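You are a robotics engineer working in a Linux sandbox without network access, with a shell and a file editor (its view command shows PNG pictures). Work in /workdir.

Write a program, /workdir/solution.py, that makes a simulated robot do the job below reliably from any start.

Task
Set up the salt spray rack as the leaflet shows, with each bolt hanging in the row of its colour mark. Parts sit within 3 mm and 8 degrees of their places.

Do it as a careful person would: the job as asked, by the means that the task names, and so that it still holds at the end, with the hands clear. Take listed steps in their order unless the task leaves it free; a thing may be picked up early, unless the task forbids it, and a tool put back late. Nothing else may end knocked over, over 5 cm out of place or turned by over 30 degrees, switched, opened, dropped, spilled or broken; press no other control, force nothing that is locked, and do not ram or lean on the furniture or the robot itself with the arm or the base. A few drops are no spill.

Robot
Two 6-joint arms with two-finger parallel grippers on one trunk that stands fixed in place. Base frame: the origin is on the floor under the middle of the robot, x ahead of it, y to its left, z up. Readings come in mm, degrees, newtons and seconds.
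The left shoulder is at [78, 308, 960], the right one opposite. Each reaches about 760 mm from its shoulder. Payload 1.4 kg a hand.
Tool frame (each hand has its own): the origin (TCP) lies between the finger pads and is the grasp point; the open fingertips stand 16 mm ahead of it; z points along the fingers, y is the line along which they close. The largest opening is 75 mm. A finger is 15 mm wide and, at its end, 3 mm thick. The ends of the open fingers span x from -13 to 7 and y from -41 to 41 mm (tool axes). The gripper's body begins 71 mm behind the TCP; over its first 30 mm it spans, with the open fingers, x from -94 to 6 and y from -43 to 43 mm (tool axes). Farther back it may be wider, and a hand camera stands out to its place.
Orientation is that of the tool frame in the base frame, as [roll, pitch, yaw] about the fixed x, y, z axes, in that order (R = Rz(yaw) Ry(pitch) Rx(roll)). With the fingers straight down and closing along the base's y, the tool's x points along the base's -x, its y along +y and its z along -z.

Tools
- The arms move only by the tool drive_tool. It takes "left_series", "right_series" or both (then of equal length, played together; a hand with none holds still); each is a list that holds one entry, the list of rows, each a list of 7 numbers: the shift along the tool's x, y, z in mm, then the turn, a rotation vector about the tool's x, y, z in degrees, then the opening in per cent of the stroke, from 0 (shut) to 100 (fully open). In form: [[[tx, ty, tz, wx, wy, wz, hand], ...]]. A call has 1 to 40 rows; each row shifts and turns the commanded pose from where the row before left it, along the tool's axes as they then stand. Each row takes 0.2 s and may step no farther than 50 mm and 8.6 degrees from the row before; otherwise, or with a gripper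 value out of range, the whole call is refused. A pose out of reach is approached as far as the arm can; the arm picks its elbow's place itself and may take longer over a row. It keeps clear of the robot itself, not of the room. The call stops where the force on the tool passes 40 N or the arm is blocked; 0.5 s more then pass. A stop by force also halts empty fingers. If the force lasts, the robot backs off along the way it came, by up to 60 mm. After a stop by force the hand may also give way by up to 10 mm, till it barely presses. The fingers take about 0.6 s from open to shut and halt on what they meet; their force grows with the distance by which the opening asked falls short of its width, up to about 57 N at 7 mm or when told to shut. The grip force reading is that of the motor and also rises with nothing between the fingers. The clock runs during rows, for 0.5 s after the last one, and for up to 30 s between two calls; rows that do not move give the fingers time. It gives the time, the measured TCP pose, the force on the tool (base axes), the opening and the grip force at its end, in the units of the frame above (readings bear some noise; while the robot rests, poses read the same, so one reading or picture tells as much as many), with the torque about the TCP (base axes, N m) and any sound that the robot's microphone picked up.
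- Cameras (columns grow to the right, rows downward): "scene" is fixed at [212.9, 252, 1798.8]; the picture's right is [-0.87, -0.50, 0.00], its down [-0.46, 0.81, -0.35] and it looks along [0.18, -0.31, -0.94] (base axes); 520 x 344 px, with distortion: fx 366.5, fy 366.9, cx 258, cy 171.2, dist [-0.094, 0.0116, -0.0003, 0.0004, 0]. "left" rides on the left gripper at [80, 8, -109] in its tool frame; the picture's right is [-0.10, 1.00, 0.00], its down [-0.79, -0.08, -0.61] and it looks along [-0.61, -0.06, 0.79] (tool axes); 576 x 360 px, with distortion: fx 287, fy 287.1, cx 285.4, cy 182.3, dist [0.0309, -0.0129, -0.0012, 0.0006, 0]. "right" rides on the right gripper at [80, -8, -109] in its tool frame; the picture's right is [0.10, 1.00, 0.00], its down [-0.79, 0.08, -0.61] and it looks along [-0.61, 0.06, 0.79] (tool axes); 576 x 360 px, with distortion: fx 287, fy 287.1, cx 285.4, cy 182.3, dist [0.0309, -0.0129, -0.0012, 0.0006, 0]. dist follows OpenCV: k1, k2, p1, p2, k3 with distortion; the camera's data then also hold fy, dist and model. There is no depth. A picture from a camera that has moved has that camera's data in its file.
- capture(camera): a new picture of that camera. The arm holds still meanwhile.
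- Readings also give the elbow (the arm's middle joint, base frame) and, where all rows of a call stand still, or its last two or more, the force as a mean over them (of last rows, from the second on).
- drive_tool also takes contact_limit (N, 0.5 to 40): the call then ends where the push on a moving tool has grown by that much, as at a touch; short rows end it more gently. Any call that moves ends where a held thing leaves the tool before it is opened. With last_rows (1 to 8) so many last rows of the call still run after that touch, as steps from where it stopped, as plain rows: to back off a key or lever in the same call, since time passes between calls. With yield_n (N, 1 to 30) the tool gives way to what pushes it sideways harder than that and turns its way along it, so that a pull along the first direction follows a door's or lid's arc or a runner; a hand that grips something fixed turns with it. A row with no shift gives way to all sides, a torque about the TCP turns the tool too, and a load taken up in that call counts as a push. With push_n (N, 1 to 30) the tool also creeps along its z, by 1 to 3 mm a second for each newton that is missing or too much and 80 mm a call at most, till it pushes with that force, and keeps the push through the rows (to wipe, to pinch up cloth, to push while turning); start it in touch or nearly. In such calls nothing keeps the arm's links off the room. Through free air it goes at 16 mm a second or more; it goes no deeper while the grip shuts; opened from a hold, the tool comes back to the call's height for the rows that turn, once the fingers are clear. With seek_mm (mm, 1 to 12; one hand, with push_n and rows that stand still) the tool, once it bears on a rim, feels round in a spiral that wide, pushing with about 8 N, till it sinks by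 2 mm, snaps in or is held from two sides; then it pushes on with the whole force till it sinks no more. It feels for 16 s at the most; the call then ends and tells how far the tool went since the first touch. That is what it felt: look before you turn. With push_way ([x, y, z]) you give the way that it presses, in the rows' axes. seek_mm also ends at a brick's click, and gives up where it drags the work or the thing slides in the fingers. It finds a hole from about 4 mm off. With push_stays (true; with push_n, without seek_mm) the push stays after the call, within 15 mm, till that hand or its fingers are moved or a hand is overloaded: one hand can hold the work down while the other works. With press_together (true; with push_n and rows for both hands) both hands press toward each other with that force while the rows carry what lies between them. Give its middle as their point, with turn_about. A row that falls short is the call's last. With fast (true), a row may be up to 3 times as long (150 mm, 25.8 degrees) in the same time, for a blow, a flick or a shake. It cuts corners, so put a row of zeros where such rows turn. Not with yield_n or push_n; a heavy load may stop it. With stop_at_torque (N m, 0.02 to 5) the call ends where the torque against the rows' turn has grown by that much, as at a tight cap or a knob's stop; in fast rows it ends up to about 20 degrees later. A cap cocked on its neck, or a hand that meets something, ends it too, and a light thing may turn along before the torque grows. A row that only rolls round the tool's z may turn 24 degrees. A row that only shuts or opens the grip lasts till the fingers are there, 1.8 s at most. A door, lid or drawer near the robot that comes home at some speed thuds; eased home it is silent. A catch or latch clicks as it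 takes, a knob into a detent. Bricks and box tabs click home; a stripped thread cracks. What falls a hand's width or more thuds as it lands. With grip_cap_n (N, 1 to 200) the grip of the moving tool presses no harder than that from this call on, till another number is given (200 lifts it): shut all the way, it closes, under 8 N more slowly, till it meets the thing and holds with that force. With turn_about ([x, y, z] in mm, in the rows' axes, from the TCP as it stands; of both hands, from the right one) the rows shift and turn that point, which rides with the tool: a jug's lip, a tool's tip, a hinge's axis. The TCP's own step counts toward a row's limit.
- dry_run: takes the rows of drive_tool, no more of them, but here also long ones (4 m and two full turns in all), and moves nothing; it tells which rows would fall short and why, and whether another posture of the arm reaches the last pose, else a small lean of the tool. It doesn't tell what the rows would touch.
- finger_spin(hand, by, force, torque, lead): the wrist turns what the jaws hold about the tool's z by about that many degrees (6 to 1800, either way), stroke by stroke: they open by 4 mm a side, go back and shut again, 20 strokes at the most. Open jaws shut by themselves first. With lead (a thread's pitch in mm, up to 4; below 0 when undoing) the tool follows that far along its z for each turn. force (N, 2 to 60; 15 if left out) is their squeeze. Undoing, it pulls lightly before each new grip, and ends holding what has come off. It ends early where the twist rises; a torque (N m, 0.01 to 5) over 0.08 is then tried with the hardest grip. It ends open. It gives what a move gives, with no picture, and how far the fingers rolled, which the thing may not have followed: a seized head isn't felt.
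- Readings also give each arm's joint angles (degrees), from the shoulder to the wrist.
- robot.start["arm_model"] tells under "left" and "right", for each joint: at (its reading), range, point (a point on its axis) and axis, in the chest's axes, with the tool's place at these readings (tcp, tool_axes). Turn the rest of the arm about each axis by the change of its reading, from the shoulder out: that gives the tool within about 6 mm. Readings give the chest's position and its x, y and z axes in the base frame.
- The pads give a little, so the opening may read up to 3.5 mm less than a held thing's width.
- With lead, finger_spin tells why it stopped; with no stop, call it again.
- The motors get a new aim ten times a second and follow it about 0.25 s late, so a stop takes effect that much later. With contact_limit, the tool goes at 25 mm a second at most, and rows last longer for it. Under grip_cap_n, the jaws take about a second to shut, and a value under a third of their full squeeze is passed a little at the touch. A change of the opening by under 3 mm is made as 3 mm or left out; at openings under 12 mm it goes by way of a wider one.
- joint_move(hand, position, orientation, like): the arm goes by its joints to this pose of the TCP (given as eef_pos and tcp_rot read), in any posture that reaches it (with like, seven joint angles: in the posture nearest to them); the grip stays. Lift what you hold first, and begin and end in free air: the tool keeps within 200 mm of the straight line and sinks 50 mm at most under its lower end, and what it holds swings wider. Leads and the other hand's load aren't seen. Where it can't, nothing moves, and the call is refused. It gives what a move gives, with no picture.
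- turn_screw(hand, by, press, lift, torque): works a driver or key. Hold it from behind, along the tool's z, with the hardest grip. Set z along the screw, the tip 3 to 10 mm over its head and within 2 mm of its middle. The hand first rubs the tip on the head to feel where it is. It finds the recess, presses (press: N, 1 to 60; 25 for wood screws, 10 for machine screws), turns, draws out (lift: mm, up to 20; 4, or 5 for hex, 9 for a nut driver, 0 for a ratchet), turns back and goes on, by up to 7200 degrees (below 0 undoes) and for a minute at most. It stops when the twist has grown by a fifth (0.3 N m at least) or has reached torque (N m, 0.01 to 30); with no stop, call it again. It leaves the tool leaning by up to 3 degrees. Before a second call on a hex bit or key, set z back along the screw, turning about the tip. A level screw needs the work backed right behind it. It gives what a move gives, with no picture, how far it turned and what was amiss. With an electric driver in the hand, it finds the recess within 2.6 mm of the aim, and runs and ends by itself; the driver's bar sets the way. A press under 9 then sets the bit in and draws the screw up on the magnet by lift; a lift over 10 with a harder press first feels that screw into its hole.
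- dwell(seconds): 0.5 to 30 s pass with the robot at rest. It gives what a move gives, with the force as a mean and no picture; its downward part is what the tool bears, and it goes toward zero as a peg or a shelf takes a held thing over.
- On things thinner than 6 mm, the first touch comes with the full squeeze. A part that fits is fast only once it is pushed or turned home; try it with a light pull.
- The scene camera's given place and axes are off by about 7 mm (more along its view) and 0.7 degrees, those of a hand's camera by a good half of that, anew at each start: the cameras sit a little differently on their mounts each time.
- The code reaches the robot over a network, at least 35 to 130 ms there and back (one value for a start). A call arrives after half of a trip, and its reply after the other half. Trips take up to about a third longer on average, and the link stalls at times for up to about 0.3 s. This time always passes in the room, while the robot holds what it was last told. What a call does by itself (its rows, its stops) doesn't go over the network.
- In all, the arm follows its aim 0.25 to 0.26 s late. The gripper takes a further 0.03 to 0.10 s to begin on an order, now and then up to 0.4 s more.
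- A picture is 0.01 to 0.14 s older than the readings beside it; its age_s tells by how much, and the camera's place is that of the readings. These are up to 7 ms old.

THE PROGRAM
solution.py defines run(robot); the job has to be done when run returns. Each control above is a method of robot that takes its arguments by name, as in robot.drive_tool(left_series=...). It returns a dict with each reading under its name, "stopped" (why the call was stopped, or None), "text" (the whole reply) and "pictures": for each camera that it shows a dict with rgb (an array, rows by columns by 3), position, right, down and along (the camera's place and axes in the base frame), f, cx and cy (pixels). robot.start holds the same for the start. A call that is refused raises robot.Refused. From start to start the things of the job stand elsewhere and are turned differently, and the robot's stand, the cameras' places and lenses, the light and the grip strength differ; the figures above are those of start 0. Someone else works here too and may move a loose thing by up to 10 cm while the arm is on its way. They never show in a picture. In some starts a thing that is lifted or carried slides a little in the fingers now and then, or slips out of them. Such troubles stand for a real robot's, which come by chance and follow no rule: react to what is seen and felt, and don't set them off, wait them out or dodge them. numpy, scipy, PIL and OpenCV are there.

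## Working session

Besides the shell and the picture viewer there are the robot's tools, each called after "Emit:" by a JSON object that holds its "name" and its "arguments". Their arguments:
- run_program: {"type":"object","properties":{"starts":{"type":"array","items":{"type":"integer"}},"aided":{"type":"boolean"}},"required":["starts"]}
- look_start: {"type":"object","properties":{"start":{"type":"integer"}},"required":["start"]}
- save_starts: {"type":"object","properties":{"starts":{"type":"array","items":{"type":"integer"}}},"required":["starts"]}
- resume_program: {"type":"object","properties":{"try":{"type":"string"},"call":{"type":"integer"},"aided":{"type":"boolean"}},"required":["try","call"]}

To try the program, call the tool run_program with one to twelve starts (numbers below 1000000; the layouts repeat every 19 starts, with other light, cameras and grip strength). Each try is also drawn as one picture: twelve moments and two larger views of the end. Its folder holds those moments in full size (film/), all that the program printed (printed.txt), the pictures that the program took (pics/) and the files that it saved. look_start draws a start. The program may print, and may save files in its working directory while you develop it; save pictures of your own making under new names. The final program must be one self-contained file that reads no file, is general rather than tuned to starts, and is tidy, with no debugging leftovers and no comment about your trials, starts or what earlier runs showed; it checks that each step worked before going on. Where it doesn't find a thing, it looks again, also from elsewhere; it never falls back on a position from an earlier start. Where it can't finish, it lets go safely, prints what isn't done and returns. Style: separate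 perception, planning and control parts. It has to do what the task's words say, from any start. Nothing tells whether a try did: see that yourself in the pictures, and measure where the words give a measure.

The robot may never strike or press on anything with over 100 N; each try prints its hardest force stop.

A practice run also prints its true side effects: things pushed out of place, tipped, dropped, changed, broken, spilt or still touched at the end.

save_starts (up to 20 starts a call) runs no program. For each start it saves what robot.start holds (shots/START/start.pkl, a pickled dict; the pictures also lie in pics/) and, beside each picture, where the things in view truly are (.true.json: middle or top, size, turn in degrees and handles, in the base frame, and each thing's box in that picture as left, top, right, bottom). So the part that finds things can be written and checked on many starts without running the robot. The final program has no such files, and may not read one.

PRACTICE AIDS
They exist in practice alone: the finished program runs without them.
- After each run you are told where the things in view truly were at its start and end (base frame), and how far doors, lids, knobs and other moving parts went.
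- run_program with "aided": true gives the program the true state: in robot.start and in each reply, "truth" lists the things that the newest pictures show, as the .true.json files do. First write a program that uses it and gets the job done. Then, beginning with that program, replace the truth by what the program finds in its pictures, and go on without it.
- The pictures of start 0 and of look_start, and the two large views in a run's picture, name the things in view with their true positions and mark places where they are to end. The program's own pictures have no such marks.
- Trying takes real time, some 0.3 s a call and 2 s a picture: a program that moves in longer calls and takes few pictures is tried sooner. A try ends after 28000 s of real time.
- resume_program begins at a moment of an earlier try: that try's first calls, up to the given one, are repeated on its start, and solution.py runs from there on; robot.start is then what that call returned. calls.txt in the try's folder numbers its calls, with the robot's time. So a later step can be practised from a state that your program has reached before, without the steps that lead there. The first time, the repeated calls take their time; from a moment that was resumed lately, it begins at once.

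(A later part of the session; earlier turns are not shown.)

```bash
cd /workdir; cat src/f_task.py src/b_models.py
```

```text
# ======================================================================================
# Planning: where to look from
# ======================================================================================

def plan_views(world, tracker, sample, targets, limit, rng, near=330.):
    """Joint readings from which a hand's camera sees the targets, each from three sides if it can.

    sample is any view of that camera, posed in the tool frame."""
    relief, side = world.relief(), tracker.kinematics.side
    count = 5000
    places = targets[rng.integers(len(targets), size=count)] * [1, 1, 0] + rng.uniform((-260, -170, 870), (40, 170, 990), (count, 3))
    outward = places - tracker.kinematics.foot
    tools = Pose(tool_turn(np.degrees(np.arctan2(outward[:, 1], outward[:, 0])) + rng.uniform(-80, 80, count),
                           rng.uniform(-20, 35, count)), places)
    joints = tracker.readings(tools)
    good = (tracker.kinematics.slack(joints) > 6) & (places[:, 1] * side > -150)
    tools, joints = tools[good], joints[good]
    outline = tools(hand_probes(FULL_OPENING, side)[::3])
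    good = ((relief.gap(outline, 44) > 30) & (outline[..., 2] > CEILING + 10)).all(1) & arm_is_clear(relief, tracker.kinematics, joints)
    tools, joints = tools[good][:700], joints[good][:700]
    eyes, back = tools(sample.pose.p), tools.inv()
    landmarks = np.vstack([body.pose(body.shape.points[::6]) for body in world.fixtures[1:]])
    anchored = np.clip(sample.sees(back(landmarks)).sum(1) / 35, 0, 1) ** 2
    rays = eyes[:, None] - targets
    worth = sample.sees(back(targets)) * np.minimum(near / norm(rays), 1) ** 2 * anchored[:, None]
    for aside in circle(22, 0, 4):
        worth *= .5 + .5 * sample.sees(back(targets + aside))
    for distance in (30, 55, 90):
        worth *= relief.gap(targets + unit(rays) * distance) > 0
    need, chosen = np.ones(len(targets)), []
    while len(joints) and len(chosen) < limit:
        gain = worth @ need
        best = gain.argmax()
        if gain[best] < .035 * len(targets) * (len(chosen) > 2):
            break
        chosen.append(joints[best])
        need = need * (1 - .55 * worth[best])
        worth = worth * np.where(worth[best] > .3, np.clip(angle(rays, rays[best]) / 25, 0, 1), 1)
    tour = [tracker.joints]
    while chosen:
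        tour.append(chosen.pop(int(np.argmin([norm(q - tour[-1]) for q in chosen]))))
    return tour[1:]


# ======================================================================================
# Planning: how to grip a part and where to set it down on its way
# ======================================================================================

STAND_OFF = 38.
PICK_PLAY, RELEASE_PLAY = 13., 7.
GIVE = 3.
HOP_COST = 14.
BANKS, YAWS = (0, -9, 9), (0, -12, 12, -24, 24)


def ease(relief, tracker, tools, openings, rise):
    """The cost of working at these tool poses, coming along the fingers and going up by rise, and the poses,
    each lifted by up to GIVE where that takes the fingertips off the ground."""
    kinematics, side = tracker.kinematics, tracker.kinematics.side
    near = (tools.axis[:, 2] < -.2) & (norm(tools.p - kinematics.foot) < 760)
    lift, openings = np.zeros(len(near)), np.minimum(openings + np.zeros(len(near)), FULL_OPENING)
    lift[near] = np.maximum(1 - relief.gap(tools[near](hand_probes(openings[near], side, [0])), 2).min(1), 0)
    cost = np.where(near & (lift < GIVE), lift, CROWDED)
    tools = tools.shifted(lift[:, None] * UP)
    for back, up, share in ((0, 0, 1), (0, rise, .3), (STAND_OFF, 0, .3), (14, 0, .3), (0, rise / 2, .3)):
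        index = np.flatnonzero(cost < CROWDED)
        if len(index):
            poses = tools[index].shifted(up * UP - back * tools.axis[index])
            joints = tracker.readings(poses)
            slack = kinematics.slack(joints)
            cost[index[slack < 2]] = CROWDED
            index, poses, joints, slack = (values[slack >= 2] for values in (index, poses, joints, slack))
            tight = crowding(relief, poses, openings[index], side) + CROWDED * ~arm_is_clear(relief, kinematics, joints)
            awkward = (np.maximum(14 - slack, 0) / 6 + np.maximum(72 - joints[:, 2], 0) / 9
                       + abs(joints[:, 4] - 90) / 60 + abs(joints[:, 5]) / 150)
            cost[index] += np.where(tight >= CROWDED, CROWDED, share * (tight + awkward))
    return cost, tools


def hold_options(relief, trackers, kind, pose, rise, plays, banks=(0,), yaws=(0,)):
    """For each arm and each hold of a part at this pose: the least cost, and the tool's pose, opening and skew that have it.

    plays: how much wider than the part the fingers may open; banks, yaws: by how much they may be turned (about
    the tool's x and the vertical) as they come, to square the part as they shut."""
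    square, point, count = pose @ kind.alike[:, None] @ kind.holds, vec(0, 0, 11), len(kind.costs)
    play, bank, yaw = (values.reshape(-1, 1, 1) for values in np.meshgrid(plays, banks, yaws))
    turns = rot(yaw[:, 0] * UP)[:, None, None] @ square.R @ rot(bank[:, 0] * vec(1, 0, 0))[:, None, None]
    tools = Pose(turns.reshape(-1, 3, 3), (square(point) - turns @ point).reshape(-1, 3))
    skew, widths = np.hypot(bank, yaw), np.tile(kind.widths, (len(square.p), 1))
    openings, skews = (widths + play + .4 * skew).ravel(), (skew + 0 * widths).ravel()
    extra = (2.5 * (plays[0] - play) + 4 * (skew > 0) + skew * np.where((skew <= 12) | (widths < 40), .25, CROWDED)).ravel()
    found = []
    for tracker in trackers:
        cost, lifted = ease(relief, tracker, tools, openings, rise)
        least = (cost + extra).reshape(-1, count).argmin(0) * count + np.arange(count)
        found.append(((cost + extra)[least] + kind.costs, lifted.R[least], lifted.p[least], openings[least], skews[least]))
    costs, turns, places, openings, skews = joined(found)
    return costs, Pose(turns, places), openings, skews


def way_out(relief, part):
    """How far a part has to be lifted to come clear of what surrounds it."""
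    return max(0., 15 - relief.gap(part.pose(part.kind.skin), 4).min())


def is_berthed(relief, part):
    """Whether a part sits in a hole, on a pin or on pegs, where it can't turn."""
    return part.kind is DECK or relief.gap(part.pose(part.kind.skin)).min() < -5


def clear_spots(world, relief, foot, count):
    """Level places with much room around them, within easy reach."""
    places = world.board(grid(-190, 150, -560, 560, 0, 10).reshape(-1, 3))
    places[:, 2] = -relief.gap(places)
    level = np.all([abs(relief.gap(places + aside)) < 1 for aside in (*circle(42, 0, 8), *circle(20, 0, 4))], 0)
    room = sum(np.clip(relief.gap(places, margin) / 20 + 1, 0, 1) for margin in (44, 60, 80, 110))
    merit = np.where(level & (relief.gap(places, 44) > -1) & (abs(places[:, 2] - TABLE_Z - 6) < 8),
                     room - abs(norm((places - foot)[:, :2]) - 380) / 70, -np.inf)
    spots = []
    while len(spots) < count and merit.max() > -2:
        spots.append(places[merit.argmax()])
        merit[norm(places - spots[-1]) < 90] = -np.inf
    return spots


def set_down(kind, turn, spot):
    """The pose of a part that touches the ground with its middle over a spot."""
    return Pose(turn, spot - turn @ kind.middle * [1, 1, 0] - (kind.skin @ turn.T)[:, 2].min() * UP)


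def stations(world, relief, part, foot):
    """Where a part can be set down for a new grip, as (cost, site)."""
    kind, found = part.kind, []
    spins = (0, 30) if kind.period == 60 else (0,)
    if kind in (BOLT, POST):
        holes = [hole for hole in BLOCK_HOLES if relief.gap(world.board(vec(*hole, BLOCK_Z + 1)), 22) > 0]
        found += [(0, Site(world.block, Pose(attitude(spin), (*hole, BOARD_Z)), BLOCK_Z - BOARD_Z, 8))
                  for hole in holes for spin in spins]
    tilt = angle(part.pose.axis, UP)
    ways = [(6, poise, poise) for poise in kind.poises if poise % 180]
    ways += [(3 + (lean - poise) / 6, lean, poise) for lean, poise in kind.falls if lean < tilt]
    for spot in clear_spots(world, relief, foot, 0 if kind is DECK else 2):
        if kind is not POST:
            found += [(25 if kind is BOLT else 0, Site(FLOOR, set_down(kind, attitude(spin), spot))) for spin in spins]
        found += [(price, Site(FLOOR, set_down(kind, attitude(heading, lean, 30), spot),
                               lands=set_down(kind, attitude(heading, poise, 30), spot)))
                  for price, lean, poise in ways for heading in range(0, 360, 45)]
    return found


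def drop_places(world, relief, part, foot):
    """Where a part can be let go on the ground just as it is held, as (cost, site)."""
    return [(60, Site(FLOOR, set_down(part.kind, part.pose.R, spot))) for spot in clear_spots(world, relief, foot, 3)]


class Hop:
    """One carry of a part: which tracker's arm does it, with what opening, the tool's pose in the part's frame
    as the fingers come (take) and when they have squared it (hold), the width held, and where to."""

    def __init__(self, cost, part, tracker, opening, take, hold, width, site):
        self.cost, self.part, self.tracker, self.site = cost, part, tracker, site
        self.opening, self.take, self.hold, self.width = opening, take, hold, width


def plan_hop(world, trackers, part, goal, whim):
    """The first carry on the cheapest way that brings the part to its goal (to any free place if that is None).

    whim(count) gives extra costs that vary the choice of grip."""
    kind, relief = part.kind, world.relief(part)

    def put_costs(site):
        return hold_options(relief, trackers, kind, site.pose.shifted(site.slide * UP),
                            site.depth + 10 - site.slide, [RELEASE_PLAY])[0]

    def take_costs(site):
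        return hold_options(relief, trackers, kind, site.lands or site.pose, site.depth + 15, [PICK_PLAY])[0]

    take, tools, openings, skews = hold_options(
        relief, trackers, kind, part.pose, way_out(relief, part), [PICK_PLAY, PICK_PLAY - 5],
        *(() if is_berthed(relief, part) else (BANKS, YAWS)))
    take, rough = take + whim(len(take)), 3 * np.maximum(skews - 12, 0)
    sites, onward = [goal], [put_costs(goal) if goal else np.full(len(take), CROWDED)]
    if take.min() < CROWDED and (take + rough + onward[0]).min() > 2 * HOP_COST:
        takers, putters = (costs.reshape(len(trackers), -1).min(1) for costs in (take, onward[0]))
        handed_over = goal and putters[takers.argmin()] >= CROWDED
        foot = vec(20, 0, 0) if handed_over else trackers[takers.argmin()].kinematics.foot
        stops = [stop for stop in stations(world, relief, part, foot)
                 if goal or norm(stop[1].pose(kind.middle) - part.middle) > 60]
        puts = np.reshape([put_costs(site) + price + HOP_COST for price, site in stops], (len(stops), len(take)))
        takes = np.reshape([take_costs(site) for _, site in stops], puts.shape)
        rest = (takes + (onward[0] if goal else 0)).min(1)
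        links = np.array([(row + puts).min(1) for row in takes]).reshape(len(stops), len(stops))
        for _ in range(3):
            rest = np.minimum(rest, (links + rest).min(1, initial=np.inf))
        sites += [site for _, site in stops]
        onward += list(puts + rest[:, None])
    total = take + np.array([costs + rough * bool(site and site.depth) for site, costs in zip(sites, onward)])
    site, choice = np.unravel_index(total.argmin(), total.shape)
    if total.min() >= CROWDED:
        return None
    arm, index = divmod(choice, len(kind.costs))
    chosen, holds = part.pose.inv() @ tools[choice], kind.alike @ kind.holds[index]
    print('  hop', round(total.min(), 1), 'take', round(take[choice], 1), 'direct', round(total[0].min(), 1), 'arm', trackers[arm].kinematics.side, 'width', round(kind.widths[index], 1), 'at', kind.holds[index](vec(-1.5, 0, 11))[2].round(), 'tilt', round(angle(tools[choice].axis, -UP)), 'skew', round(norm(turn_of(holds.R @ chosen.R.T)).min()), 'goal' if site == 0 else (sites[site].pose.p.round(), sites[site].pose.axis))  # DEBUG
    return Hop(total.min(), part, trackers[arm], openings[choice], chosen,
               holds[norm(turn_of(holds.R @ chosen.R.T)).argmin()], kind.widths[index], sites[site])


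def plan_put(relief, tracker, held, opening, site):
    """The cost of setting the held part down at a site, and the turn about its axis that suits the arm best."""
    seats = site.pose @ held.kind.alike
    cost, _ = ease(relief, tracker, seats.shifted(site.slide * UP) @ held.pose.inv(),
                   opening + RELEASE_PLAY, site.depth + 10 - site.slide)
    return cost.min(), held.kind.alike[cost.argmin()]


def release_height(relief, tool, opening, side):
    """How far above this pose the tool has to stay for its fingers to open freely."""
    fingers = np.vstack(hand_probes(vec(opening, opening + RELEASE_PLAY), side, (0, 1)))
    return np.clip(1 - relief.gap(tool(fingers)).min(), 0, 10)


def roomy_opening(relief, tool, least, side):
    """An opening of least or more that brings the fingers no nearer to anything, here and on their way out."""
    poses = tool.shifted(-np.outer((0, 12, 24), tool.axis))
    openings = np.minimum(least + vec(0, 4, 8), FULL_OPENING)
    costs = [crowding(relief, poses, opening, side).sum() for opening in openings]
    return max(opening for opening, cost in zip(openings, costs) if opening == openings[0] or cost <= min(costs[0], 20))


# ======================================================================================
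# What the things of the job look like (board frame: origin under the board's middle)
# ======================================================================================

TABLE_Z, BOARD_Z, BASE_Z, BLOCK_Z, DECK_Z = 740., 752., 768., 782., 824.
TABLE = (-234., 481., -602., 602.)
BLOCK = (4.5, 100.5, -341., -189.)
BLOCK_HOLES = [(x, y) for x in (20., 85.) for y in (-205., -265., -325.)]
TUBE_SEAT, FUNNEL_SEAT = (-75., -295.), (-75., -360.)
POST_SEATS = [(-80., 194. + 52 * i) for i in range(4)]
DECK_SEAT = (50., 275., 760.)
LEAFLET_X = 200.
PINS = [(-35., -74.), (-35., -119.)]
POST_HOLES = [(44., -28.), (44., 122.), (-44., -28.), (-44., 122.)]
SOCKET = (28., -98.)
DECK_Y = 47.
ROWS = (45., 0., -45.)
MARK_X = -50.
FINISHES = ('zinc', 'yellow', 'black')
BOLT_TONES = {'zinc': (-.32, -.15), 'yellow': (.45, -.25), 'black': (-.32, -1.5)}
MARK_TONES = {'zinc': (-.3, .36), 'yellow': (.45, .2), 'black': (-.3, -.65)}


def board_shape():
    shape = Shape(10).box(-130, 130, -400, 400, TABLE_Z, BOARD_Z, foot=True)
    shape.step = 5
    shape.box(*BLOCK, BOARD_Z, BLOCK_Z, foot=True).box(-92, -68, 181, 363, BOARD_Z, 764, foot=True)
    for x, y in BLOCK_HOLES:
        shape.ring(8.7, BLOCK_Z, x, y)
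    for (x, y), half, radius, top in ((TUBE_SEAT, 22, 17.1, 760), (FUNNEL_SEAT, 18.5, 12.7, 766)):
        shape.box(x - half, x + half, y - half, y + half, BOARD_Z, top, foot=True).ring(radius, top, x, y)
    for x in (-1, 1):
        for y in (-1, 1):
            shape.box(60.5 * x, 68 * x, 120 * y, 148 * y, BOARD_Z, 758).box(40 * x, 68 * x, 140.5 * y, 148 * y, BOARD_Z, 758)
    return shape.box(-127, -107, -85, 85, BOARD_Z - 1, BOARD_Z + .1)


def table_shape():
    return Shape(16).box(*TABLE, TABLE_Z - 30, TABLE_Z)


def leaflet_shape(half=210.):
    """The leaflet on its stand; the origin lies under the middle of its lower edge."""
    side = ((0, TABLE_Z), (0, 746), (148, 1002), (152, 1000), (170, TABLE_Z))
    shape = Shape(12).solid([(x, y, z) for y in (-half, half) for x, z in side])
    return shape.loop([(0, -half, 746), (0, half, 746), (148, half, 1002), (148, -half, 1002)])


def base_shape():
    shape = Shape(4).box(-60, 60, -140, 140, BOARD_Z, BASE_Z, foot=True).ring(16.7, BASE_Z, *SOCKET)
    for x, y in POST_HOLES:
        shape.ring(5.1, BASE_Z, x, y)
    for x, y in PINS:
        shape.cone(6.1, BASE_Z, 6.1, 788, x, y).ring(6.1, 788, x, y)
    for row in ROWS:
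        shape.patch(MARK_X - 7, MARK_X + 7, DECK_Y + row - 15, DECK_Y + row + 15, BASE_Z)
    return shape


def deck_shape():
    shape = Shape(4).box(-56, 56, -87, 87, 0, 8, foot=True).box(-4.8, 4.8, -24.7, 24.7, 8, 30, foot=True)
    for side in (-1, 1):
        for y in (-75, 75):
            shape.ring(5.4, 8, 44 * side, y)
        for y in ROWS:
            shape.ring(8.4, 8, 34 * side, y)
    return shape


def nut_shape():
    return Shape(3).prism(circle(13.6, 14.1, 6), 0, foot=True).ring(9, 14.1).ring(9, 0)


def bolt_shape():
    return Shape(3).prism(circle(13.8, 59.8, 6), 50.8, foot=True).cone(7.8, 0, 7.8, 50.8).ring(7.4, 2)


def post_shape():
    shape = Shape(3).cone(5, 0, 5, 9.7).cone(7.9, 9.7, 7.9, 66).cone(5, 66, 5, 75.4)
    return shape.ring(4.9, .2).ring(7.9, 9.7).ring(7.9, 66).ring(4.9, 75.4)


def tube_shape():
    return Shape(4).cone(16.1, 0, 16.1, 84.8).ring(16.1, 0).ring(16.1, 84.8).ring(13.2, 84.8)


def funnel_shape():
    shape = Shape(4).cone(11.2, 0, 11.2, 8.8).cone(14.2, 8.8, 28, 36.8).cone(28, 36.8, 28, 48)
    return shape.ring(11.2, 0).ring(14.2, 8.8).ring(28, 48).ring(25.9, 48)


def pinches(turns, costs, height, width, place=11.):
    """Ways to pinch a part at a height on its axis, with that point so far ahead of the TCP (place):
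    the tool's turns and positions in the part's frame, the widths held and the costs."""
    return turns, height * UP - turns @ vec(-1.5, 0, place), np.full(len(turns), width), costs + np.zeros(len(turns))


def side_grip(height, width, cost=0., spin=0., place=11.):
    """The fingers close across the part's axis. A long part is best not held with its axis toward the camera."""
    pitches = np.arange(-180, 180, 5)
    costs = cost + np.minimum(abs(pitches) / 40, 2) ** 2 + 6 * (height > 50) * np.exp(-((pitches + 30) / 17) ** 2)
    return pinches(tool_turn(spin, pitches), costs, height, width, place)


def hexagon_grips(height):
    return [side_grip(height, 27.7 * np.cos(np.radians(30 - abs(spin))), cost, spin)
            for spin, cost in ((0, 0), (15, 3), (-15, 3), (30, 2.5))]


def end_grip(length, cost):
    """The fingers close along the axis of a part with a hexagon."""
    spins, banks = np.meshgrid(np.arange(0, 60, 5), (-90, 90))
    return pinches(tool_turn(spins.ravel(), 0, banks.ravel()), cost, length / 2, length)


def attitude(heading, tilt=0., spin=0.):
    return Rotation.from_euler('ZYZ', (heading, tilt, spin), degrees=True).as_matrix()


class Kind:
    """A sort of part, with its axis along z.

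    period: the turn about its axis after which it looks the same (0 if it is round); force: how hard it is gripped;
    poises: the tilts at which it rests on level ground; leans: further (tilt, spin) in which it may come to rest;
    falls: (tilt, poise) such that it drops into the poise when let go at the tilt; reversible: its ends are alike."""

    def __init__(self, name, shape, count, middle, period, force, grips, poises, leans=(), falls=(), reversible=False):
        self.name, self.shape, self.count, self.middle = name, shape, count, vec(0, 0, middle)
        self.period, self.force, self.poises, self.falls = period, force, vec(*poises), falls
        self.skin = np.vstack([shape.points] + [
            circle(r, z, 14, x, y) for r0, z0, r1, z1, x, y in shape.cones
            for r, z in np.linspace((r0, z0), (r1, z1), 2 + int((z1 - z0) / 8))])
        self.length = self.skin[:, 2].max()
        turns, places, widths, costs = joined(grips)
        x, y, z = np.moveaxis(Pose(turns, places).inv()(self.skin), -1, 0)
        swept = (z < FINGER_TIP + 1) & (x < 7) & (x > finger_back(z) - 1)
        free = ~(swept & ((abs(y) > widths[:, None] / 2 + 1.5) | (z < -55))).any(1)
        self.holds, self.widths, self.costs = Pose(turns, places)[free], widths[free], costs[free]
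        step = np.clip(400 / norm(self.skin - self.middle).max(), 6, 20)
        self.rests = [attitude(heading, tilt, spin) for tilt, spin in [*((tilt, 30) for tilt in poises), *leans]
                      for heading in np.arange(0, 360 if tilt % 180 else period or 1, step)]
        turns = np.array([attitude(spin, tilt) for tilt in (0, 180)[:1 + reversible] for spin in range(0, 360, period or 15)])
        self.alike = Pose(turns, self.middle - turns @ self.middle)


NUT = Kind('nut', nut_shape(), 2, 7, 60, 45, [*hexagon_grips(7), end_grip(14, 5)],
           (0, 90), [(20, 30), (38, 0), (38, 30), (60, 30)], [(25, 0), (45, 0)], reversible=True)
BOLT = Kind('bolt', bolt_shape(), 6, 36, 60, 200,
            [*hexagon_grips(55), end_grip(60, 9), *(side_grip(z, 15.6, 4, spin) for z in (18, 38) for spin in (0, 20, 40))],
            (0, 85, 180), [(72, 30), (90, 30), (99, 30)], [(105, 85)])
POST = Kind('post', post_shape(), 4, 37.7, 0, 200, [side_grip(58, 16, place=6), side_grip(58, 16, 1), side_grip(38, 16, 4)],
            (0, 90), [(78, 0)], reversible=True)
DECK = Kind('deck', deck_shape(), 1, 4, 180, 200, [side_grip(20, 50, place=8), side_grip(20, 10, 0, 90, 8)], (0,))
TUBE = Kind('tube', tube_shape(), 1, 42.5, 0, 20,
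            [side_grip(72, 32, place=6), side_grip(72, 32, .5), side_grip(45, 32, 2, place=6), side_grip(14, 32, 4, place=6)],
            (0, 90, 180), [(tilt, 0) for tilt in (25, 38, 50, 64, 80, 100, 115, 130)], [(105, 90)])
FUNNEL = Kind('funnel', funnel_shape(), 1, 28, 0, 12, [side_grip(43, 56)], (0, 66, 180), [(52, 0), (80, 0)], [(100, 66)])
KINDS = (NUT, BOLT, POST, DECK, TUBE, FUNNEL)


class Part(Body):
    """A part of the rack; a bolt also has a finish. studied: it was searched for and found in its old place."""

    def __init__(self, kind, pose, finish=None):
        super().__init__(kind.shape, pose)
        self.kind, self.finish, self.studied = kind, finish, False

    @property
    def middle(self):
        return self.pose(self.kind.middle)
```

```bash
cd /workdir; cat dev/ed.py; cat dev/x3.py; cat dev/debug.py; cat src/c_vision.py
```

```text
def sub(path, *pairs):
    s=open(path).read()
    for a,b in zip(pairs[::2],pairs[1::2]):
        assert a in s,(path,a)
        s=s.replace(a,b)
    open(path,'w').write(s)
def cut(path,start,end,new):
    s=open(path).read(); a=s.index(start); b=s.index(end,a) if end else len(s)
    open(path,'w').write(s[:a]+new+s[b:])
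from show import *
import glob
def trial(run,n):
    v=load(run,n); w=World(v.board); tool=v.tool
    leaf=Body(leaflet_shape(390), v.board @ Pose(None, (LEAFLET_X - 15, 0, 0)))
    posts=[Part(POST,v.board@Pose(None,(x,y,BASE_Z-10))) for x,y in POST_HOLES]
    held=v.parts[-1]; rest=[p for p in v.parts[:-1] if p.kind is not POST]
    out=[]
    for lm,sc,cnt in ((w.fixtures,posts+rest+[held,leaf],40),(w.fixtures+posts,rest+[held,leaf],40),(w.fixtures+posts+rest,[held,leaf],40)):
        v.pose=tool@v.mount
        B=information(3,.6); starts=scatter(tool,np.linalg.inv(B),cnt)
        for reaches in ((6,4,3),(2,2)):
            v.pose=starts[0]@v.mount
            fit=fit_carrier([(v,*visible_edges(v,lm,sc))],v.mount,tool,B,starts,reaches); starts=[fit.pose]
        d=held.pose.twist_to(fit.pose@tool.inv()@held.pose)
        out.append(f'{fit.matched:.0f}/{fit.visible:.0f} {d.round(1)}')
    print(run,n,' | '.join(out))
for n in (57,58,59,60,61,62): trial('015_start97',n)
for n in (47,48,49,50,51): trial('014_start99',n)


import pickle, time
np.set_printoptions(precision=2, suppress=True, linewidth=170)
import builtins
def print(*values):
    text = ' '.join(str(v) for v in values)
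    with open('log.txt', 'a') as f: f.write(text + '\n')
    if not text.startswith((' ', 'STEP')): builtins.print(text)
COUNT, TRUE, TRACES = [0], {}, []
CENTRES = {'nut': 7, 'bolt': 30, 'tube': 42.5, 'funnel': 24, 'post': 38, 'deck': 15}
def remember_truth(robot):
    for t in robot.start.get('truth') or []:
        if t['name'].endswith('base') or t['name'].endswith('board'): TRUE['base'] = t['centre']
def truth_of(worker, part):
    if not getattr(worker, 'truth', None) or 'base' not in TRUE: return None
    W = worker.world.board @ Pose(None, (-TRUE['base'][0], -TRUE['base'][1], 0))
    c = part.pose(vec(0, 0, CENTRES[part.kind.name]))
    ts = [t for t in worker.truth if t['name'].split()[-1] == part.kind.name]
    if not ts: return None
    t = min(ts, key=lambda t: norm(W(vec(*t['centre'])) - c))
    return c - W(vec(*t['centre'])), t
def check_held(worker):
    r = truth_of(worker, worker.carried()[0])
    if r: print('      held err', r[0], 'tilt', round(angle(worker.carried()[0].pose.axis, UP), 1), r[1].get('tilt'))
def log_trace(arm, path, driven, free):
    TRACES.append((arm.name, np.array(path), arm.joints, driven, free, arm.opening, arm.order))
    pickle.dump(TRACES, open('traces.pkl', 'wb'))
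def note(tag, worker, view, *values):
    COUNT[0] += 1
    print('   ', tag, COUNT[0], worker.arm.name[0], 't', worker.arm.reply['time_s'], *values)
    for part in worker.world.parts:
        r = view.sees(part.middle) and truth_of(worker, part)
        if r and 3 < norm(r[0]) and not getattr(part, 'told', 0) and COUNT[0] > 12 and norm(part.middle - view.pose.p) < 300:
            part.told = 1; print('      OFF', part.kind.name, part.middle, r[0], r[1].get('tilt'))
    with open(f'v{COUNT[0]:03d}.pkl', 'wb') as f:
        pickle.dump(dict(rgb=cv2.imencode('.png', view.rgb)[1], focal=view.focal, centre=view.centre, R=view.pose.R, p=view.pose.p, board=(worker.world.board.R, worker.world.board.p),
                         mount=(worker.camera.mount.R, worker.camera.mount.p), opening=worker.arm.opening, truth=getattr(worker, 'truth', None), base=TRUE.get('base'),
                         parts=[(p.kind.name, p.pose.R, p.pose.p) for p in worker.world.parts + worker.carried()]), f)


# ======================================================================================
# Perception: fitting known shapes to the edges in pictures
# ======================================================================================

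class View:
    """A picture without distortion, its edge field and the pose of its camera."""

    def __init__(self, picture):
        height, width = picture['rgb'].shape[:2]
        self.focal = vec(picture['f'], picture.get('fy', picture['f']))
        self.centre = vec(picture['cx'], picture['cy'])
        lens = np.array([[self.focal[0], 0, self.centre[0]], [0, self.focal[1], self.centre[1]], [0, 0, 1]])
        us, vs = cv2.initUndistortRectifyMap(lens, np.array(picture.get('dist', np.zeros(5)), float),
                                             None, lens, (width, height), cv2.CV_32FC1)
        self.rgb = cv2.remap(np.ascontiguousarray(picture['rgb']), us, vs, cv2.INTER_CUBIC,
                             borderMode=cv2.BORDER_REPLICATE)
        self.free = (us > 1) & (vs > 1) & (us < width - 2) & (vs < height - 2)
        self.free[[0, -1]] = self.free[:, [0, -1]] = False
        left, _, right = np.linalg.svd(np.column_stack([picture[k] for k in ('right', 'down', 'along')]))
        self.pose = Pose(left @ right, picture['position'])
        smooth = cv2.GaussianBlur(self.rgb.astype(np.float32), (0, 0), .7)
        smooth *= 170 / max(np.percentile(smooth.mean(2), 80), 60)
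        du, dv = cv2.Scharr(smooth, -1, 1, 0) / 32, cv2.Scharr(smooth, -1, 0, 1) / 32
        self.tensor = np.dstack([(du * du).mean(2), (du * dv).mean(2), (dv * dv).mean(2)])
        self.grain = max(1., float(np.sqrt(np.percentile(self.tensor[..., 0] + self.tensor[..., 2], 40))))

    def project(self, points):
        local = (points - self.pose.p) @ self.pose.R
        pixels = local[..., :2] / np.maximum(local[..., 2:], 1) * self.focal + self.centre
        return np.where(local[..., 2:] > 15, pixels, -1e4)

    def lookup(self, image, pixels):
        return image.reshape(-1, *image.shape[2:])[cell_index(pixels[..., 1], pixels[..., 0], image.shape)]

    def sees(self, points):
        return self.lookup(self.free, self.project(points))

    def cover(self, bodies, grow=0):
        """The pixels that the bodies cover."""
        mask = np.zeros(self.free.shape, np.uint8)
        for body in bodies:
            for hull in body.hulls():
                local = (hull - self.pose.p) @ self.pose.R
                ahead, behind = local[local[:, 2] > 20], local[local[:, 2] <= 20]
                if len(ahead):
                    share = (ahead[:, None, 2:] - 20) / (ahead[:, None, 2:] - behind[None, :, 2:])
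                    local = np.vstack([ahead, (ahead[:, None] + share * (behind - ahead[:, None])).reshape(-1, 3)])
                    pixels = (local[:, :2] / local[:, 2:] * self.focal + self.centre).round().astype(np.int32)
                    cv2.fillConvexPoly(mask, cv2.convexHull(pixels), 1)
        kernel = cv2.getStructuringElement(cv2.MORPH_ELLIPSE, (2 * abs(grow) + 1,) * 2)
        return (cv2.dilate if grow >= 0 else cv2.erode)(mask, kernel) > 0

    def contrast(self, tensor, normals):
        """How clearly (0 to 1) the edge field shows an edge across the normals, and its strength."""
        a, b = normals[..., 0], normals[..., 1]
        across = tensor[..., 0] * a * a + 2 * tensor[..., 1] * a * b + tensor[..., 2] * b * b
        strength = np.sqrt(np.maximum(4 * across - 3 * (tensor[..., 0] + tensor[..., 2]), 0))
        above = np.maximum(strength - 1.2 * self.grain, 0)
        return above / (above + 4), strength

    def normals(self, points, steps):
        """Pixels of edge samples, the edge's normals there, and how much each sample counts."""
        pixels = self.project(points)
        along = (self.project(points + .1 * steps) - pixels) * 10
        return pixels, unit(along)[..., ::-1] * [-1, 1], np.minimum(norm(along) / 3, 1)

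    def match(self, points, steps, reach):
        """For each edge sample: the offset to the nearest clear edge (px), its gradient by the
        sample's place (px/mm), its weight, and the weight that a perfect match would have."""
        pixels, normals, full = self.normals(points, steps)
        full = full * self.lookup(self.free, pixels)
        offsets = np.arange(-reach - .5, reach + .6, .5)
        probes = (pixels[:, None] + offsets[:, None] * normals[:, None]).astype(np.float32)
        clear, strength = self.contrast(cv2.remap(self.tensor, probes, None, cv2.INTER_LINEAR), normals[:, None])
        peak = (strength[:, 1:-1] > strength[:, :-2]) & (strength[:, 1:-1] >= strength[:, 2:])
        clear = peak * (clear * self.lookup(self.free, probes))[:, 1:-1]
        best, row = (clear * np.exp(-(offsets[1:-1] / reach) ** 2)).argmax(1), np.arange(len(points))
        before, at, after = (strength[row, best + k] for k in range(3))
        offset = offsets[best + 1] + np.clip(.25 * (before - after) / np.minimum(before - 2 * at + after, -1e-6), -.5, .5)
        local = (points - self.pose.p) @ self.pose.R
        depth, scaled = np.maximum(local[:, 2:], 15), normals * self.focal
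        gradient = np.hstack([scaled, -(scaled * local[:, :2]).sum(1, keepdims=True) / depth]) / depth
        return offset, gradient @ self.pose.R.T, clear[row, best] * full, full


class Fit:
    """Outcome of an edge fit: the pose, its information matrix, and the amounts of edge in sight and matched.

    share is the matched part of what is in sight; traced is the same with faint edges counted as well."""

    def __init__(self, pose, information, visible, matched, faint):
        self.pose, self.information, self.visible, self.matched = pose, information, visible, matched
        self.share, self.traced = matched / (visible + 3), faint / (visible + 3)


def information(shift, turn, frame=np.eye(3)):
    """Information matrix of a twist with these standard deviations along a frame's axes."""
    matrix = np.zeros((6, 6))
    matrix[:3, :3] = frame @ np.diag(np.ones(3) / np.square(shift)) @ frame.T
    matrix[3:, 3:] = frame @ np.diag(np.ones(3) / np.square(turn)) @ frame.T
    return matrix


def fit_edges(observe, pose, prior, belief, reaches):
    """Moves a pose till its edges lie on those in the pictures, held by a belief about a prior pose.

    observe(pose, reach) gives the matches: offsets, their Jacobian by a twist and a swell, weights, full weights."""
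    belief = block_diag(belief, 1)
    for reach in reaches:
        offset, jacobian, weight, full = observe(pose, reach)
        step, scale, pull = np.zeros(7), max(reach / 3, .6), belief[:, :6] @ pose.twist_to(prior)
        for _ in range(3):
            robust = weight / (1 + ((offset - jacobian @ step) / scale) ** 2) / (1.5 * scale) ** 2
            gained = jacobian.T @ (jacobian * robust[:, None])
            step = np.linalg.solve(gained + belief, jacobian.T @ (robust * offset) + pull)
        pose = pose.moved(step[:6])
    met = weight * np.exp(-(offset - jacobian @ step) ** 2 / 1.5)
    return Fit(pose, gained[:6, :6], full.sum(), met.sum(), (4 * met * full / (full + 3 * weight + 1e-9)).sum())


def matches(view, points, steps, reach, centre, swell=0.):
    """Edge matches with their Jacobian by a twist of the samples about a centre, and by a swell of that share
    in size: how large a small thing looks tells little of its distance."""
    if not len(points):
        return np.zeros(0), np.zeros((0, 7)), np.zeros(0), np.zeros(0)
    offset, gradient, weight, full = view.match(points, steps, reach)
    growth = swell * ((points - points.mean(0)) * gradient).sum(1, keepdims=True)
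    return offset, np.hstack([gradient, np.radians(np.cross(points - centre, gradient)), growth]), weight, full


def fit_body(shape, pose, views, belief, others=(), reaches=(5, 4, 3, 2, 2), prior=None, offset=Pose()):
    """The pose that fits the views best, of a frame in which the shape has the given offset."""
    sights, swell = {}, .4 / np.ptp(np.vstack(shape.hulls), axis=0)[:2].max()

    def observe(at, reach):
        if reach not in sights:
            back = at.inv()
            sights[reach] = [(back(points), steps @ at.R) for points, steps in (
                Body(shape, at @ offset).edges(view.pose.p, others) for view in views)]
        return joined([matches(view, at(points), steps @ at.R.T, reach, at.p, swell)
                       for view, (points, steps) in zip(views, sights[reach])])

    return fit_edges(observe, pose, prior or pose, belief, reaches)


def visible_edges(view, bodies, screens=()):
    """Edge samples of all bodies that lie in front of the camera and are not hidden."""
    points, steps = joined([body.edges(view.pose.p) for body in bodies])
    pixels = view.project(points)
    keep = (np.abs(pixels - view.centre) < view.centre + 60).all(1)
    for body in (*bodies, *screens):
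        keep[keep] = ~body.hides(points[keep], view.pose.p)
    return points[keep], steps[keep]


def fit_carrier(sights, mount, prior, belief, starts, reaches):
    """The pose of a frame that carries a camera, from (view, points, steps) seen by that camera."""
    def observe(at, reach, thin=1):
        found = []
        for view, points, steps in sights:
            view.pose = at @ mount
            offset, jacobian, weight, full = matches(view, points[::thin], steps[::thin], reach, at.p)
            found.append((offset, -jacobian, weight, full))
        return joined(found)

    if len(starts) > 1:
        thin = 1 + sum(len(sight[1]) for sight in sights) // 400
        rough = [fit_edges(lambda at, reach: observe(at, reach, thin), start, prior, belief, (10, 7, 4, 2))
                 for start in starts]
        starts = [max(rough, key=lambda fit: fit.matched).pose]
    fit = fit_edges(observe, starts[0], prior, belief, reaches)
    for view, _, _ in sights:
        view.pose = fit.pose @ mount
    return fit


def scatter(pose, covariance, count):
    """The pose and others drawn about it."""
    twists = np.random.default_rng(0).multivariate_normal(np.zeros(6), covariance, count - 1)
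    return [pose] + [pose.moved(twist) for twist in twists]
```

```bash
cd /workdir; cat src/a_geometry.py | sed -n 1,245p
```

```text
import numpy as np
import cv2
from scipy.linalg import block_diag
from scipy.optimize import linear_sum_assignment
from scipy.spatial import ConvexHull
from scipy.spatial.transform import Rotation

# ======================================================================================
# Geometry (mm and degrees, base frame unless noted)
# ======================================================================================

UP = np.array([0., 0., 1.])


def vec(*values):
    return np.array(values, float)


def norm(v):
    return np.linalg.norm(v, axis=-1)


def unit(v):
    return v / np.maximum(norm(v), 1e-9)[..., None]


def joined(parts):
    return [np.concatenate(column) for column in zip(*parts)]


def rot(turn):
    """Rotation matrix (or matrices) of a rotation vector."""
    return Rotation.from_rotvec(np.radians(turn)).as_matrix()


def turn_of(matrix):
    """Rotation vector of a rotation matrix."""
    return np.degrees(Rotation.from_matrix(matrix).as_rotvec())


def angle(a, b):
    return np.degrees(np.arccos(np.clip((unit(a) * unit(b)).sum(-1), -1, 1)))


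def align(a, b):
    """The smallest rotation that takes direction a to direction b."""
    return rot(unit(np.cross(a, b)) * angle(a, b)[..., None])


def skew(v):
    return np.cross(np.eye(3), v)


class Pose:
    """A rigid transform; R and p may also hold a whole batch of them."""

    def __init__(self, R=None, p=(0, 0, 0)):
        self.R = np.eye(3) if R is None else np.asarray(R, float)
        self.p = np.zeros(self.R.shape[:-1]) + p

    def __matmul__(self, other):
        return Pose(self.R @ other.R, (self.R @ other.p[..., None])[..., 0] + self.p)

    def __getitem__(self, index):
        return Pose(self.R[index], self.p[index])

    def __call__(self, points):
        if np.ndim(points) == 1:
            return self.R @ np.asarray(points, float) + self.p
        return points @ np.swapaxes(self.R, -1, -2) + self.p[..., None, :]

    @property
    def axis(self):
        return self.R[..., 2]

    def inv(self):
        back = np.swapaxes(self.R, -1, -2)
        return Pose(back, -(back @ self.p[..., None])[..., 0])

    def shifted(self, shift):
        p = self.p + shift
        return Pose(np.broadcast_to(self.R, p.shape[:-1] + (3, 3)), p)

    def moved(self, twist, centre=None):
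        """Turned by twist[3:] about a centre (its own origin), then shifted by twist[:3]."""
        centre = self.p if centre is None else centre
        turn = rot(twist[3:])
        return Pose(turn @ self.R, turn @ (self.p - centre) + centre + twist[:3])

    def twist_to(self, other):
        return np.concatenate([other.p - self.p, turn_of(other.R @ self.R.T)])


def circle(radius, z, count, x=0., y=0., phase=0.):
    a = np.radians(phase + np.arange(count) * 360 / count)
    return np.column_stack([x + radius * np.cos(a), y + radius * np.sin(a), np.full(count, z)])


class Shape:
    """Convex pieces, for sight lines and clearance, and the edges that a camera sees."""

    def __init__(self, step=3.):
        self.step = step
        self.hulls, self.planes, self.cones = [], [], []
        self.points = np.zeros((0, 3))
        self.tangents = np.zeros((0, 3))

    def solid(self, corners):
        corners = np.array(corners, float)
        self.hulls.append(corners)
        self.planes.append(np.unique(ConvexHull(corners).equations.round(5), axis=0))
        return self

    def _mark(self, points, tangents):
        self.points = np.vstack([self.points, points])
        self.tangents = np.vstack([self.tangents, tangents])
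        return self

    def _samples(self, a, b):
        count = max(1, int(round(norm(b - a) / self.step)))
        step = (b - a) / count
        return a + (np.arange(count)[:, None] + .5) * step, np.tile(step, (count, 1))

    def line(self, a, b):
        return self._mark(*self._samples(np.array(a, float), np.array(b, float)))

    def loop(self, corners):
        for a, b in zip(corners, np.roll(corners, 1, axis=0)):
            self.line(a, b)
        return self

    def ring(self, radius, z, x=0., y=0.):
        count = max(14, int(2 * np.pi * radius / self.step))
        along = circle(2 * np.pi * radius / count, 0, count, phase=90)
        return self._mark(circle(radius, z, count, x, y), along)

    def patch(self, x0, x1, y0, y1, z):
        return self.loop([(x0, y0, z), (x1, y0, z), (x1, y1, z), (x0, y1, z)])

    def prism(self, top, z0, foot=False):
        top = np.array(top, float)
        bottom = top * [1, 1, 0] + z0 * UP
        self.solid(np.vstack([top, bottom])).loop(top)
        for a, b in zip(top, bottom):
            self.line(a, b)
        return self.loop(bottom) if foot else self

    def box(self, x0, x1, y0, y1, z0, z1, foot=False):
        return self.prism([(x0, y0, z1), (x1, y0, z1), (x1, y1, z1), (x0, y1, z1)], z0, foot)

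    def cone(self, r0, z0, r1, z1, x=0., y=0.):
        self.cones.append((r0, z0, r1, z1, x, y))
        return self.solid(np.vstack([circle(r0, z0, 14, x, y), circle(r1, z1, 14, x, y)]))

    def edges(self, eye):
        """Edge samples and their steps, with the outlines of the round sides seen from eye."""
        found = [(self.points, self.tangents)]
        for r0, z0, r1, z1, x, y in self.cones:
            cosine = (r0 + (r1 - r0) * (eye[2] - z0) / (z1 - z0)) / (np.hypot(eye[0] - x, eye[1] - y) + 1e-6)
            if abs(cosine) < 1:
                for a in np.arctan2(eye[1] - y, eye[0] - x) + np.arccos(cosine) * vec(-1, 1):
                    out = vec(np.cos(a), np.sin(a), 0)
                    found.append(self._samples(vec(x, y, z0) + r0 * out, vec(x, y, z1) + r1 * out))
        return np.vstack([f[0] for f in found]), np.vstack([f[1] for f in found])

    def hides(self, points, eye, skin=.25):
        """Which points lie behind or inside the shape, seen from eye."""
        hidden = np.zeros(len(points), bool)
        rays = unit(points - eye)
        for hull, planes in zip(self.hulls, self.planes):
            middle = hull.mean(0)
            aside = (middle - eye) @ (middle - eye) - (rays @ (middle - eye)) ** 2
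            near = np.flatnonzero((aside < ((hull - middle) ** 2).sum(1).max()) & ~hidden)
            if len(near):
                at_point = points[near] @ planes[:, :3].T + planes[:, 3] + skin
                at_eye = planes[:, :3] @ eye + planes[:, 3] + skin
                cross = at_point / (at_point - at_eye + 1e-12)
                enter = np.where(at_point > 0, np.where(at_eye > 0, 2, cross), 0).max(1)
                hidden[near] = enter < np.where(at_eye > 0, cross, 1).min(1)
        return hidden


class Body:
    """A shape at a pose."""

    def __init__(self, shape, pose):
        self.shape, self.pose = shape, pose

    def hides(self, points, eye):
        back = self.pose.inv()
        return self.shape.hides(back(points), back(eye))

    def edges(self, eye, others=()):
        """The edge samples that are in sight of eye, and their steps."""
        points, steps = self.shape.edges(self.pose.inv()(eye))
        points, steps = self.pose(points), steps @ self.pose.R.T
        for body in (self, *others):
            seen = ~body.hides(points, eye)
            points, steps = points[seen], steps[seen]
        return points, steps

    def hulls(self):
        return [self.pose(hull) for hull in self.shape.hulls]


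def cell_index(rows, columns, size):
    """Flat index of the nearest cell of a map or picture."""
    rows, columns = (np.maximum(np.minimum(v + .5, n - 1), 0).astype(np.int32) for v, n in zip((rows, columns), size))
    return rows * size[1] + columns


class Relief:
    """A height map of everything that a hand has to keep clear of."""

    CELL = 2.
    CORNER = vec(-100, -900)
    SIZE = (620, 900)

    def __init__(self, bodies, below=None):
        self.heights = np.zeros(self.SIZE, np.float32) if below is None else below.heights.copy()
        self.grown = {}
        for body in bodies:
            for hull, planes in zip(body.hulls(), body.shape.planes):
                normals = planes[:, :3] @ body.pose.R.T
                self._raise(hull, normals, planes[:, 3] - normals @ body.pose.p)

    def _raise(self, hull, normals, offsets):
        low = np.maximum((hull[:, :2].min(0) - self.CORNER) / self.CELL, 0).astype(int)
        high = np.minimum((hull[:, :2].max(0) - self.CORNER) / self.CELL + 2, self.SIZE).astype(int)
        if (high > low).all():
            x = (self.CORNER[0] + self.CELL * np.arange(low[0], high[0]))[:, None, None]
            y = (self.CORNER[1] + self.CELL * np.arange(low[1], high[1]))[None, :, None]
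            slope = np.where(abs(normals[:, 2]) < 1e-4, 1e-4, normals[:, 2])
            levels = -(normals[:, 0] * x + normals[:, 1] * y + offsets) / slope
            top, bottom = levels[..., slope > 0].min(-1), levels[..., slope < 0].max(-1)
            patch = self.heights[low[0]:high[0], low[1]:high[1]]
            np.maximum(patch, np.where(top >= bottom, top, 0), out=patch)

    def gap(self, points, margin=0):
        """Height of the points above all that lies within margin around them."""
        cells = int(round(margin / self.CELL))
        if cells not in self.grown:
            self.grown[cells] = cv2.dilate(self.heights, cv2.getStructuringElement(cv2.MORPH_ELLIPSE, (2 * cells + 1,) * 2))
        rows, columns = ((points[..., k] - self.CORNER[k]) / self.CELL for k in range(2))
        return points[..., 2] - self.grown[cells].take(cell_index(rows, columns, self.SIZE))
```

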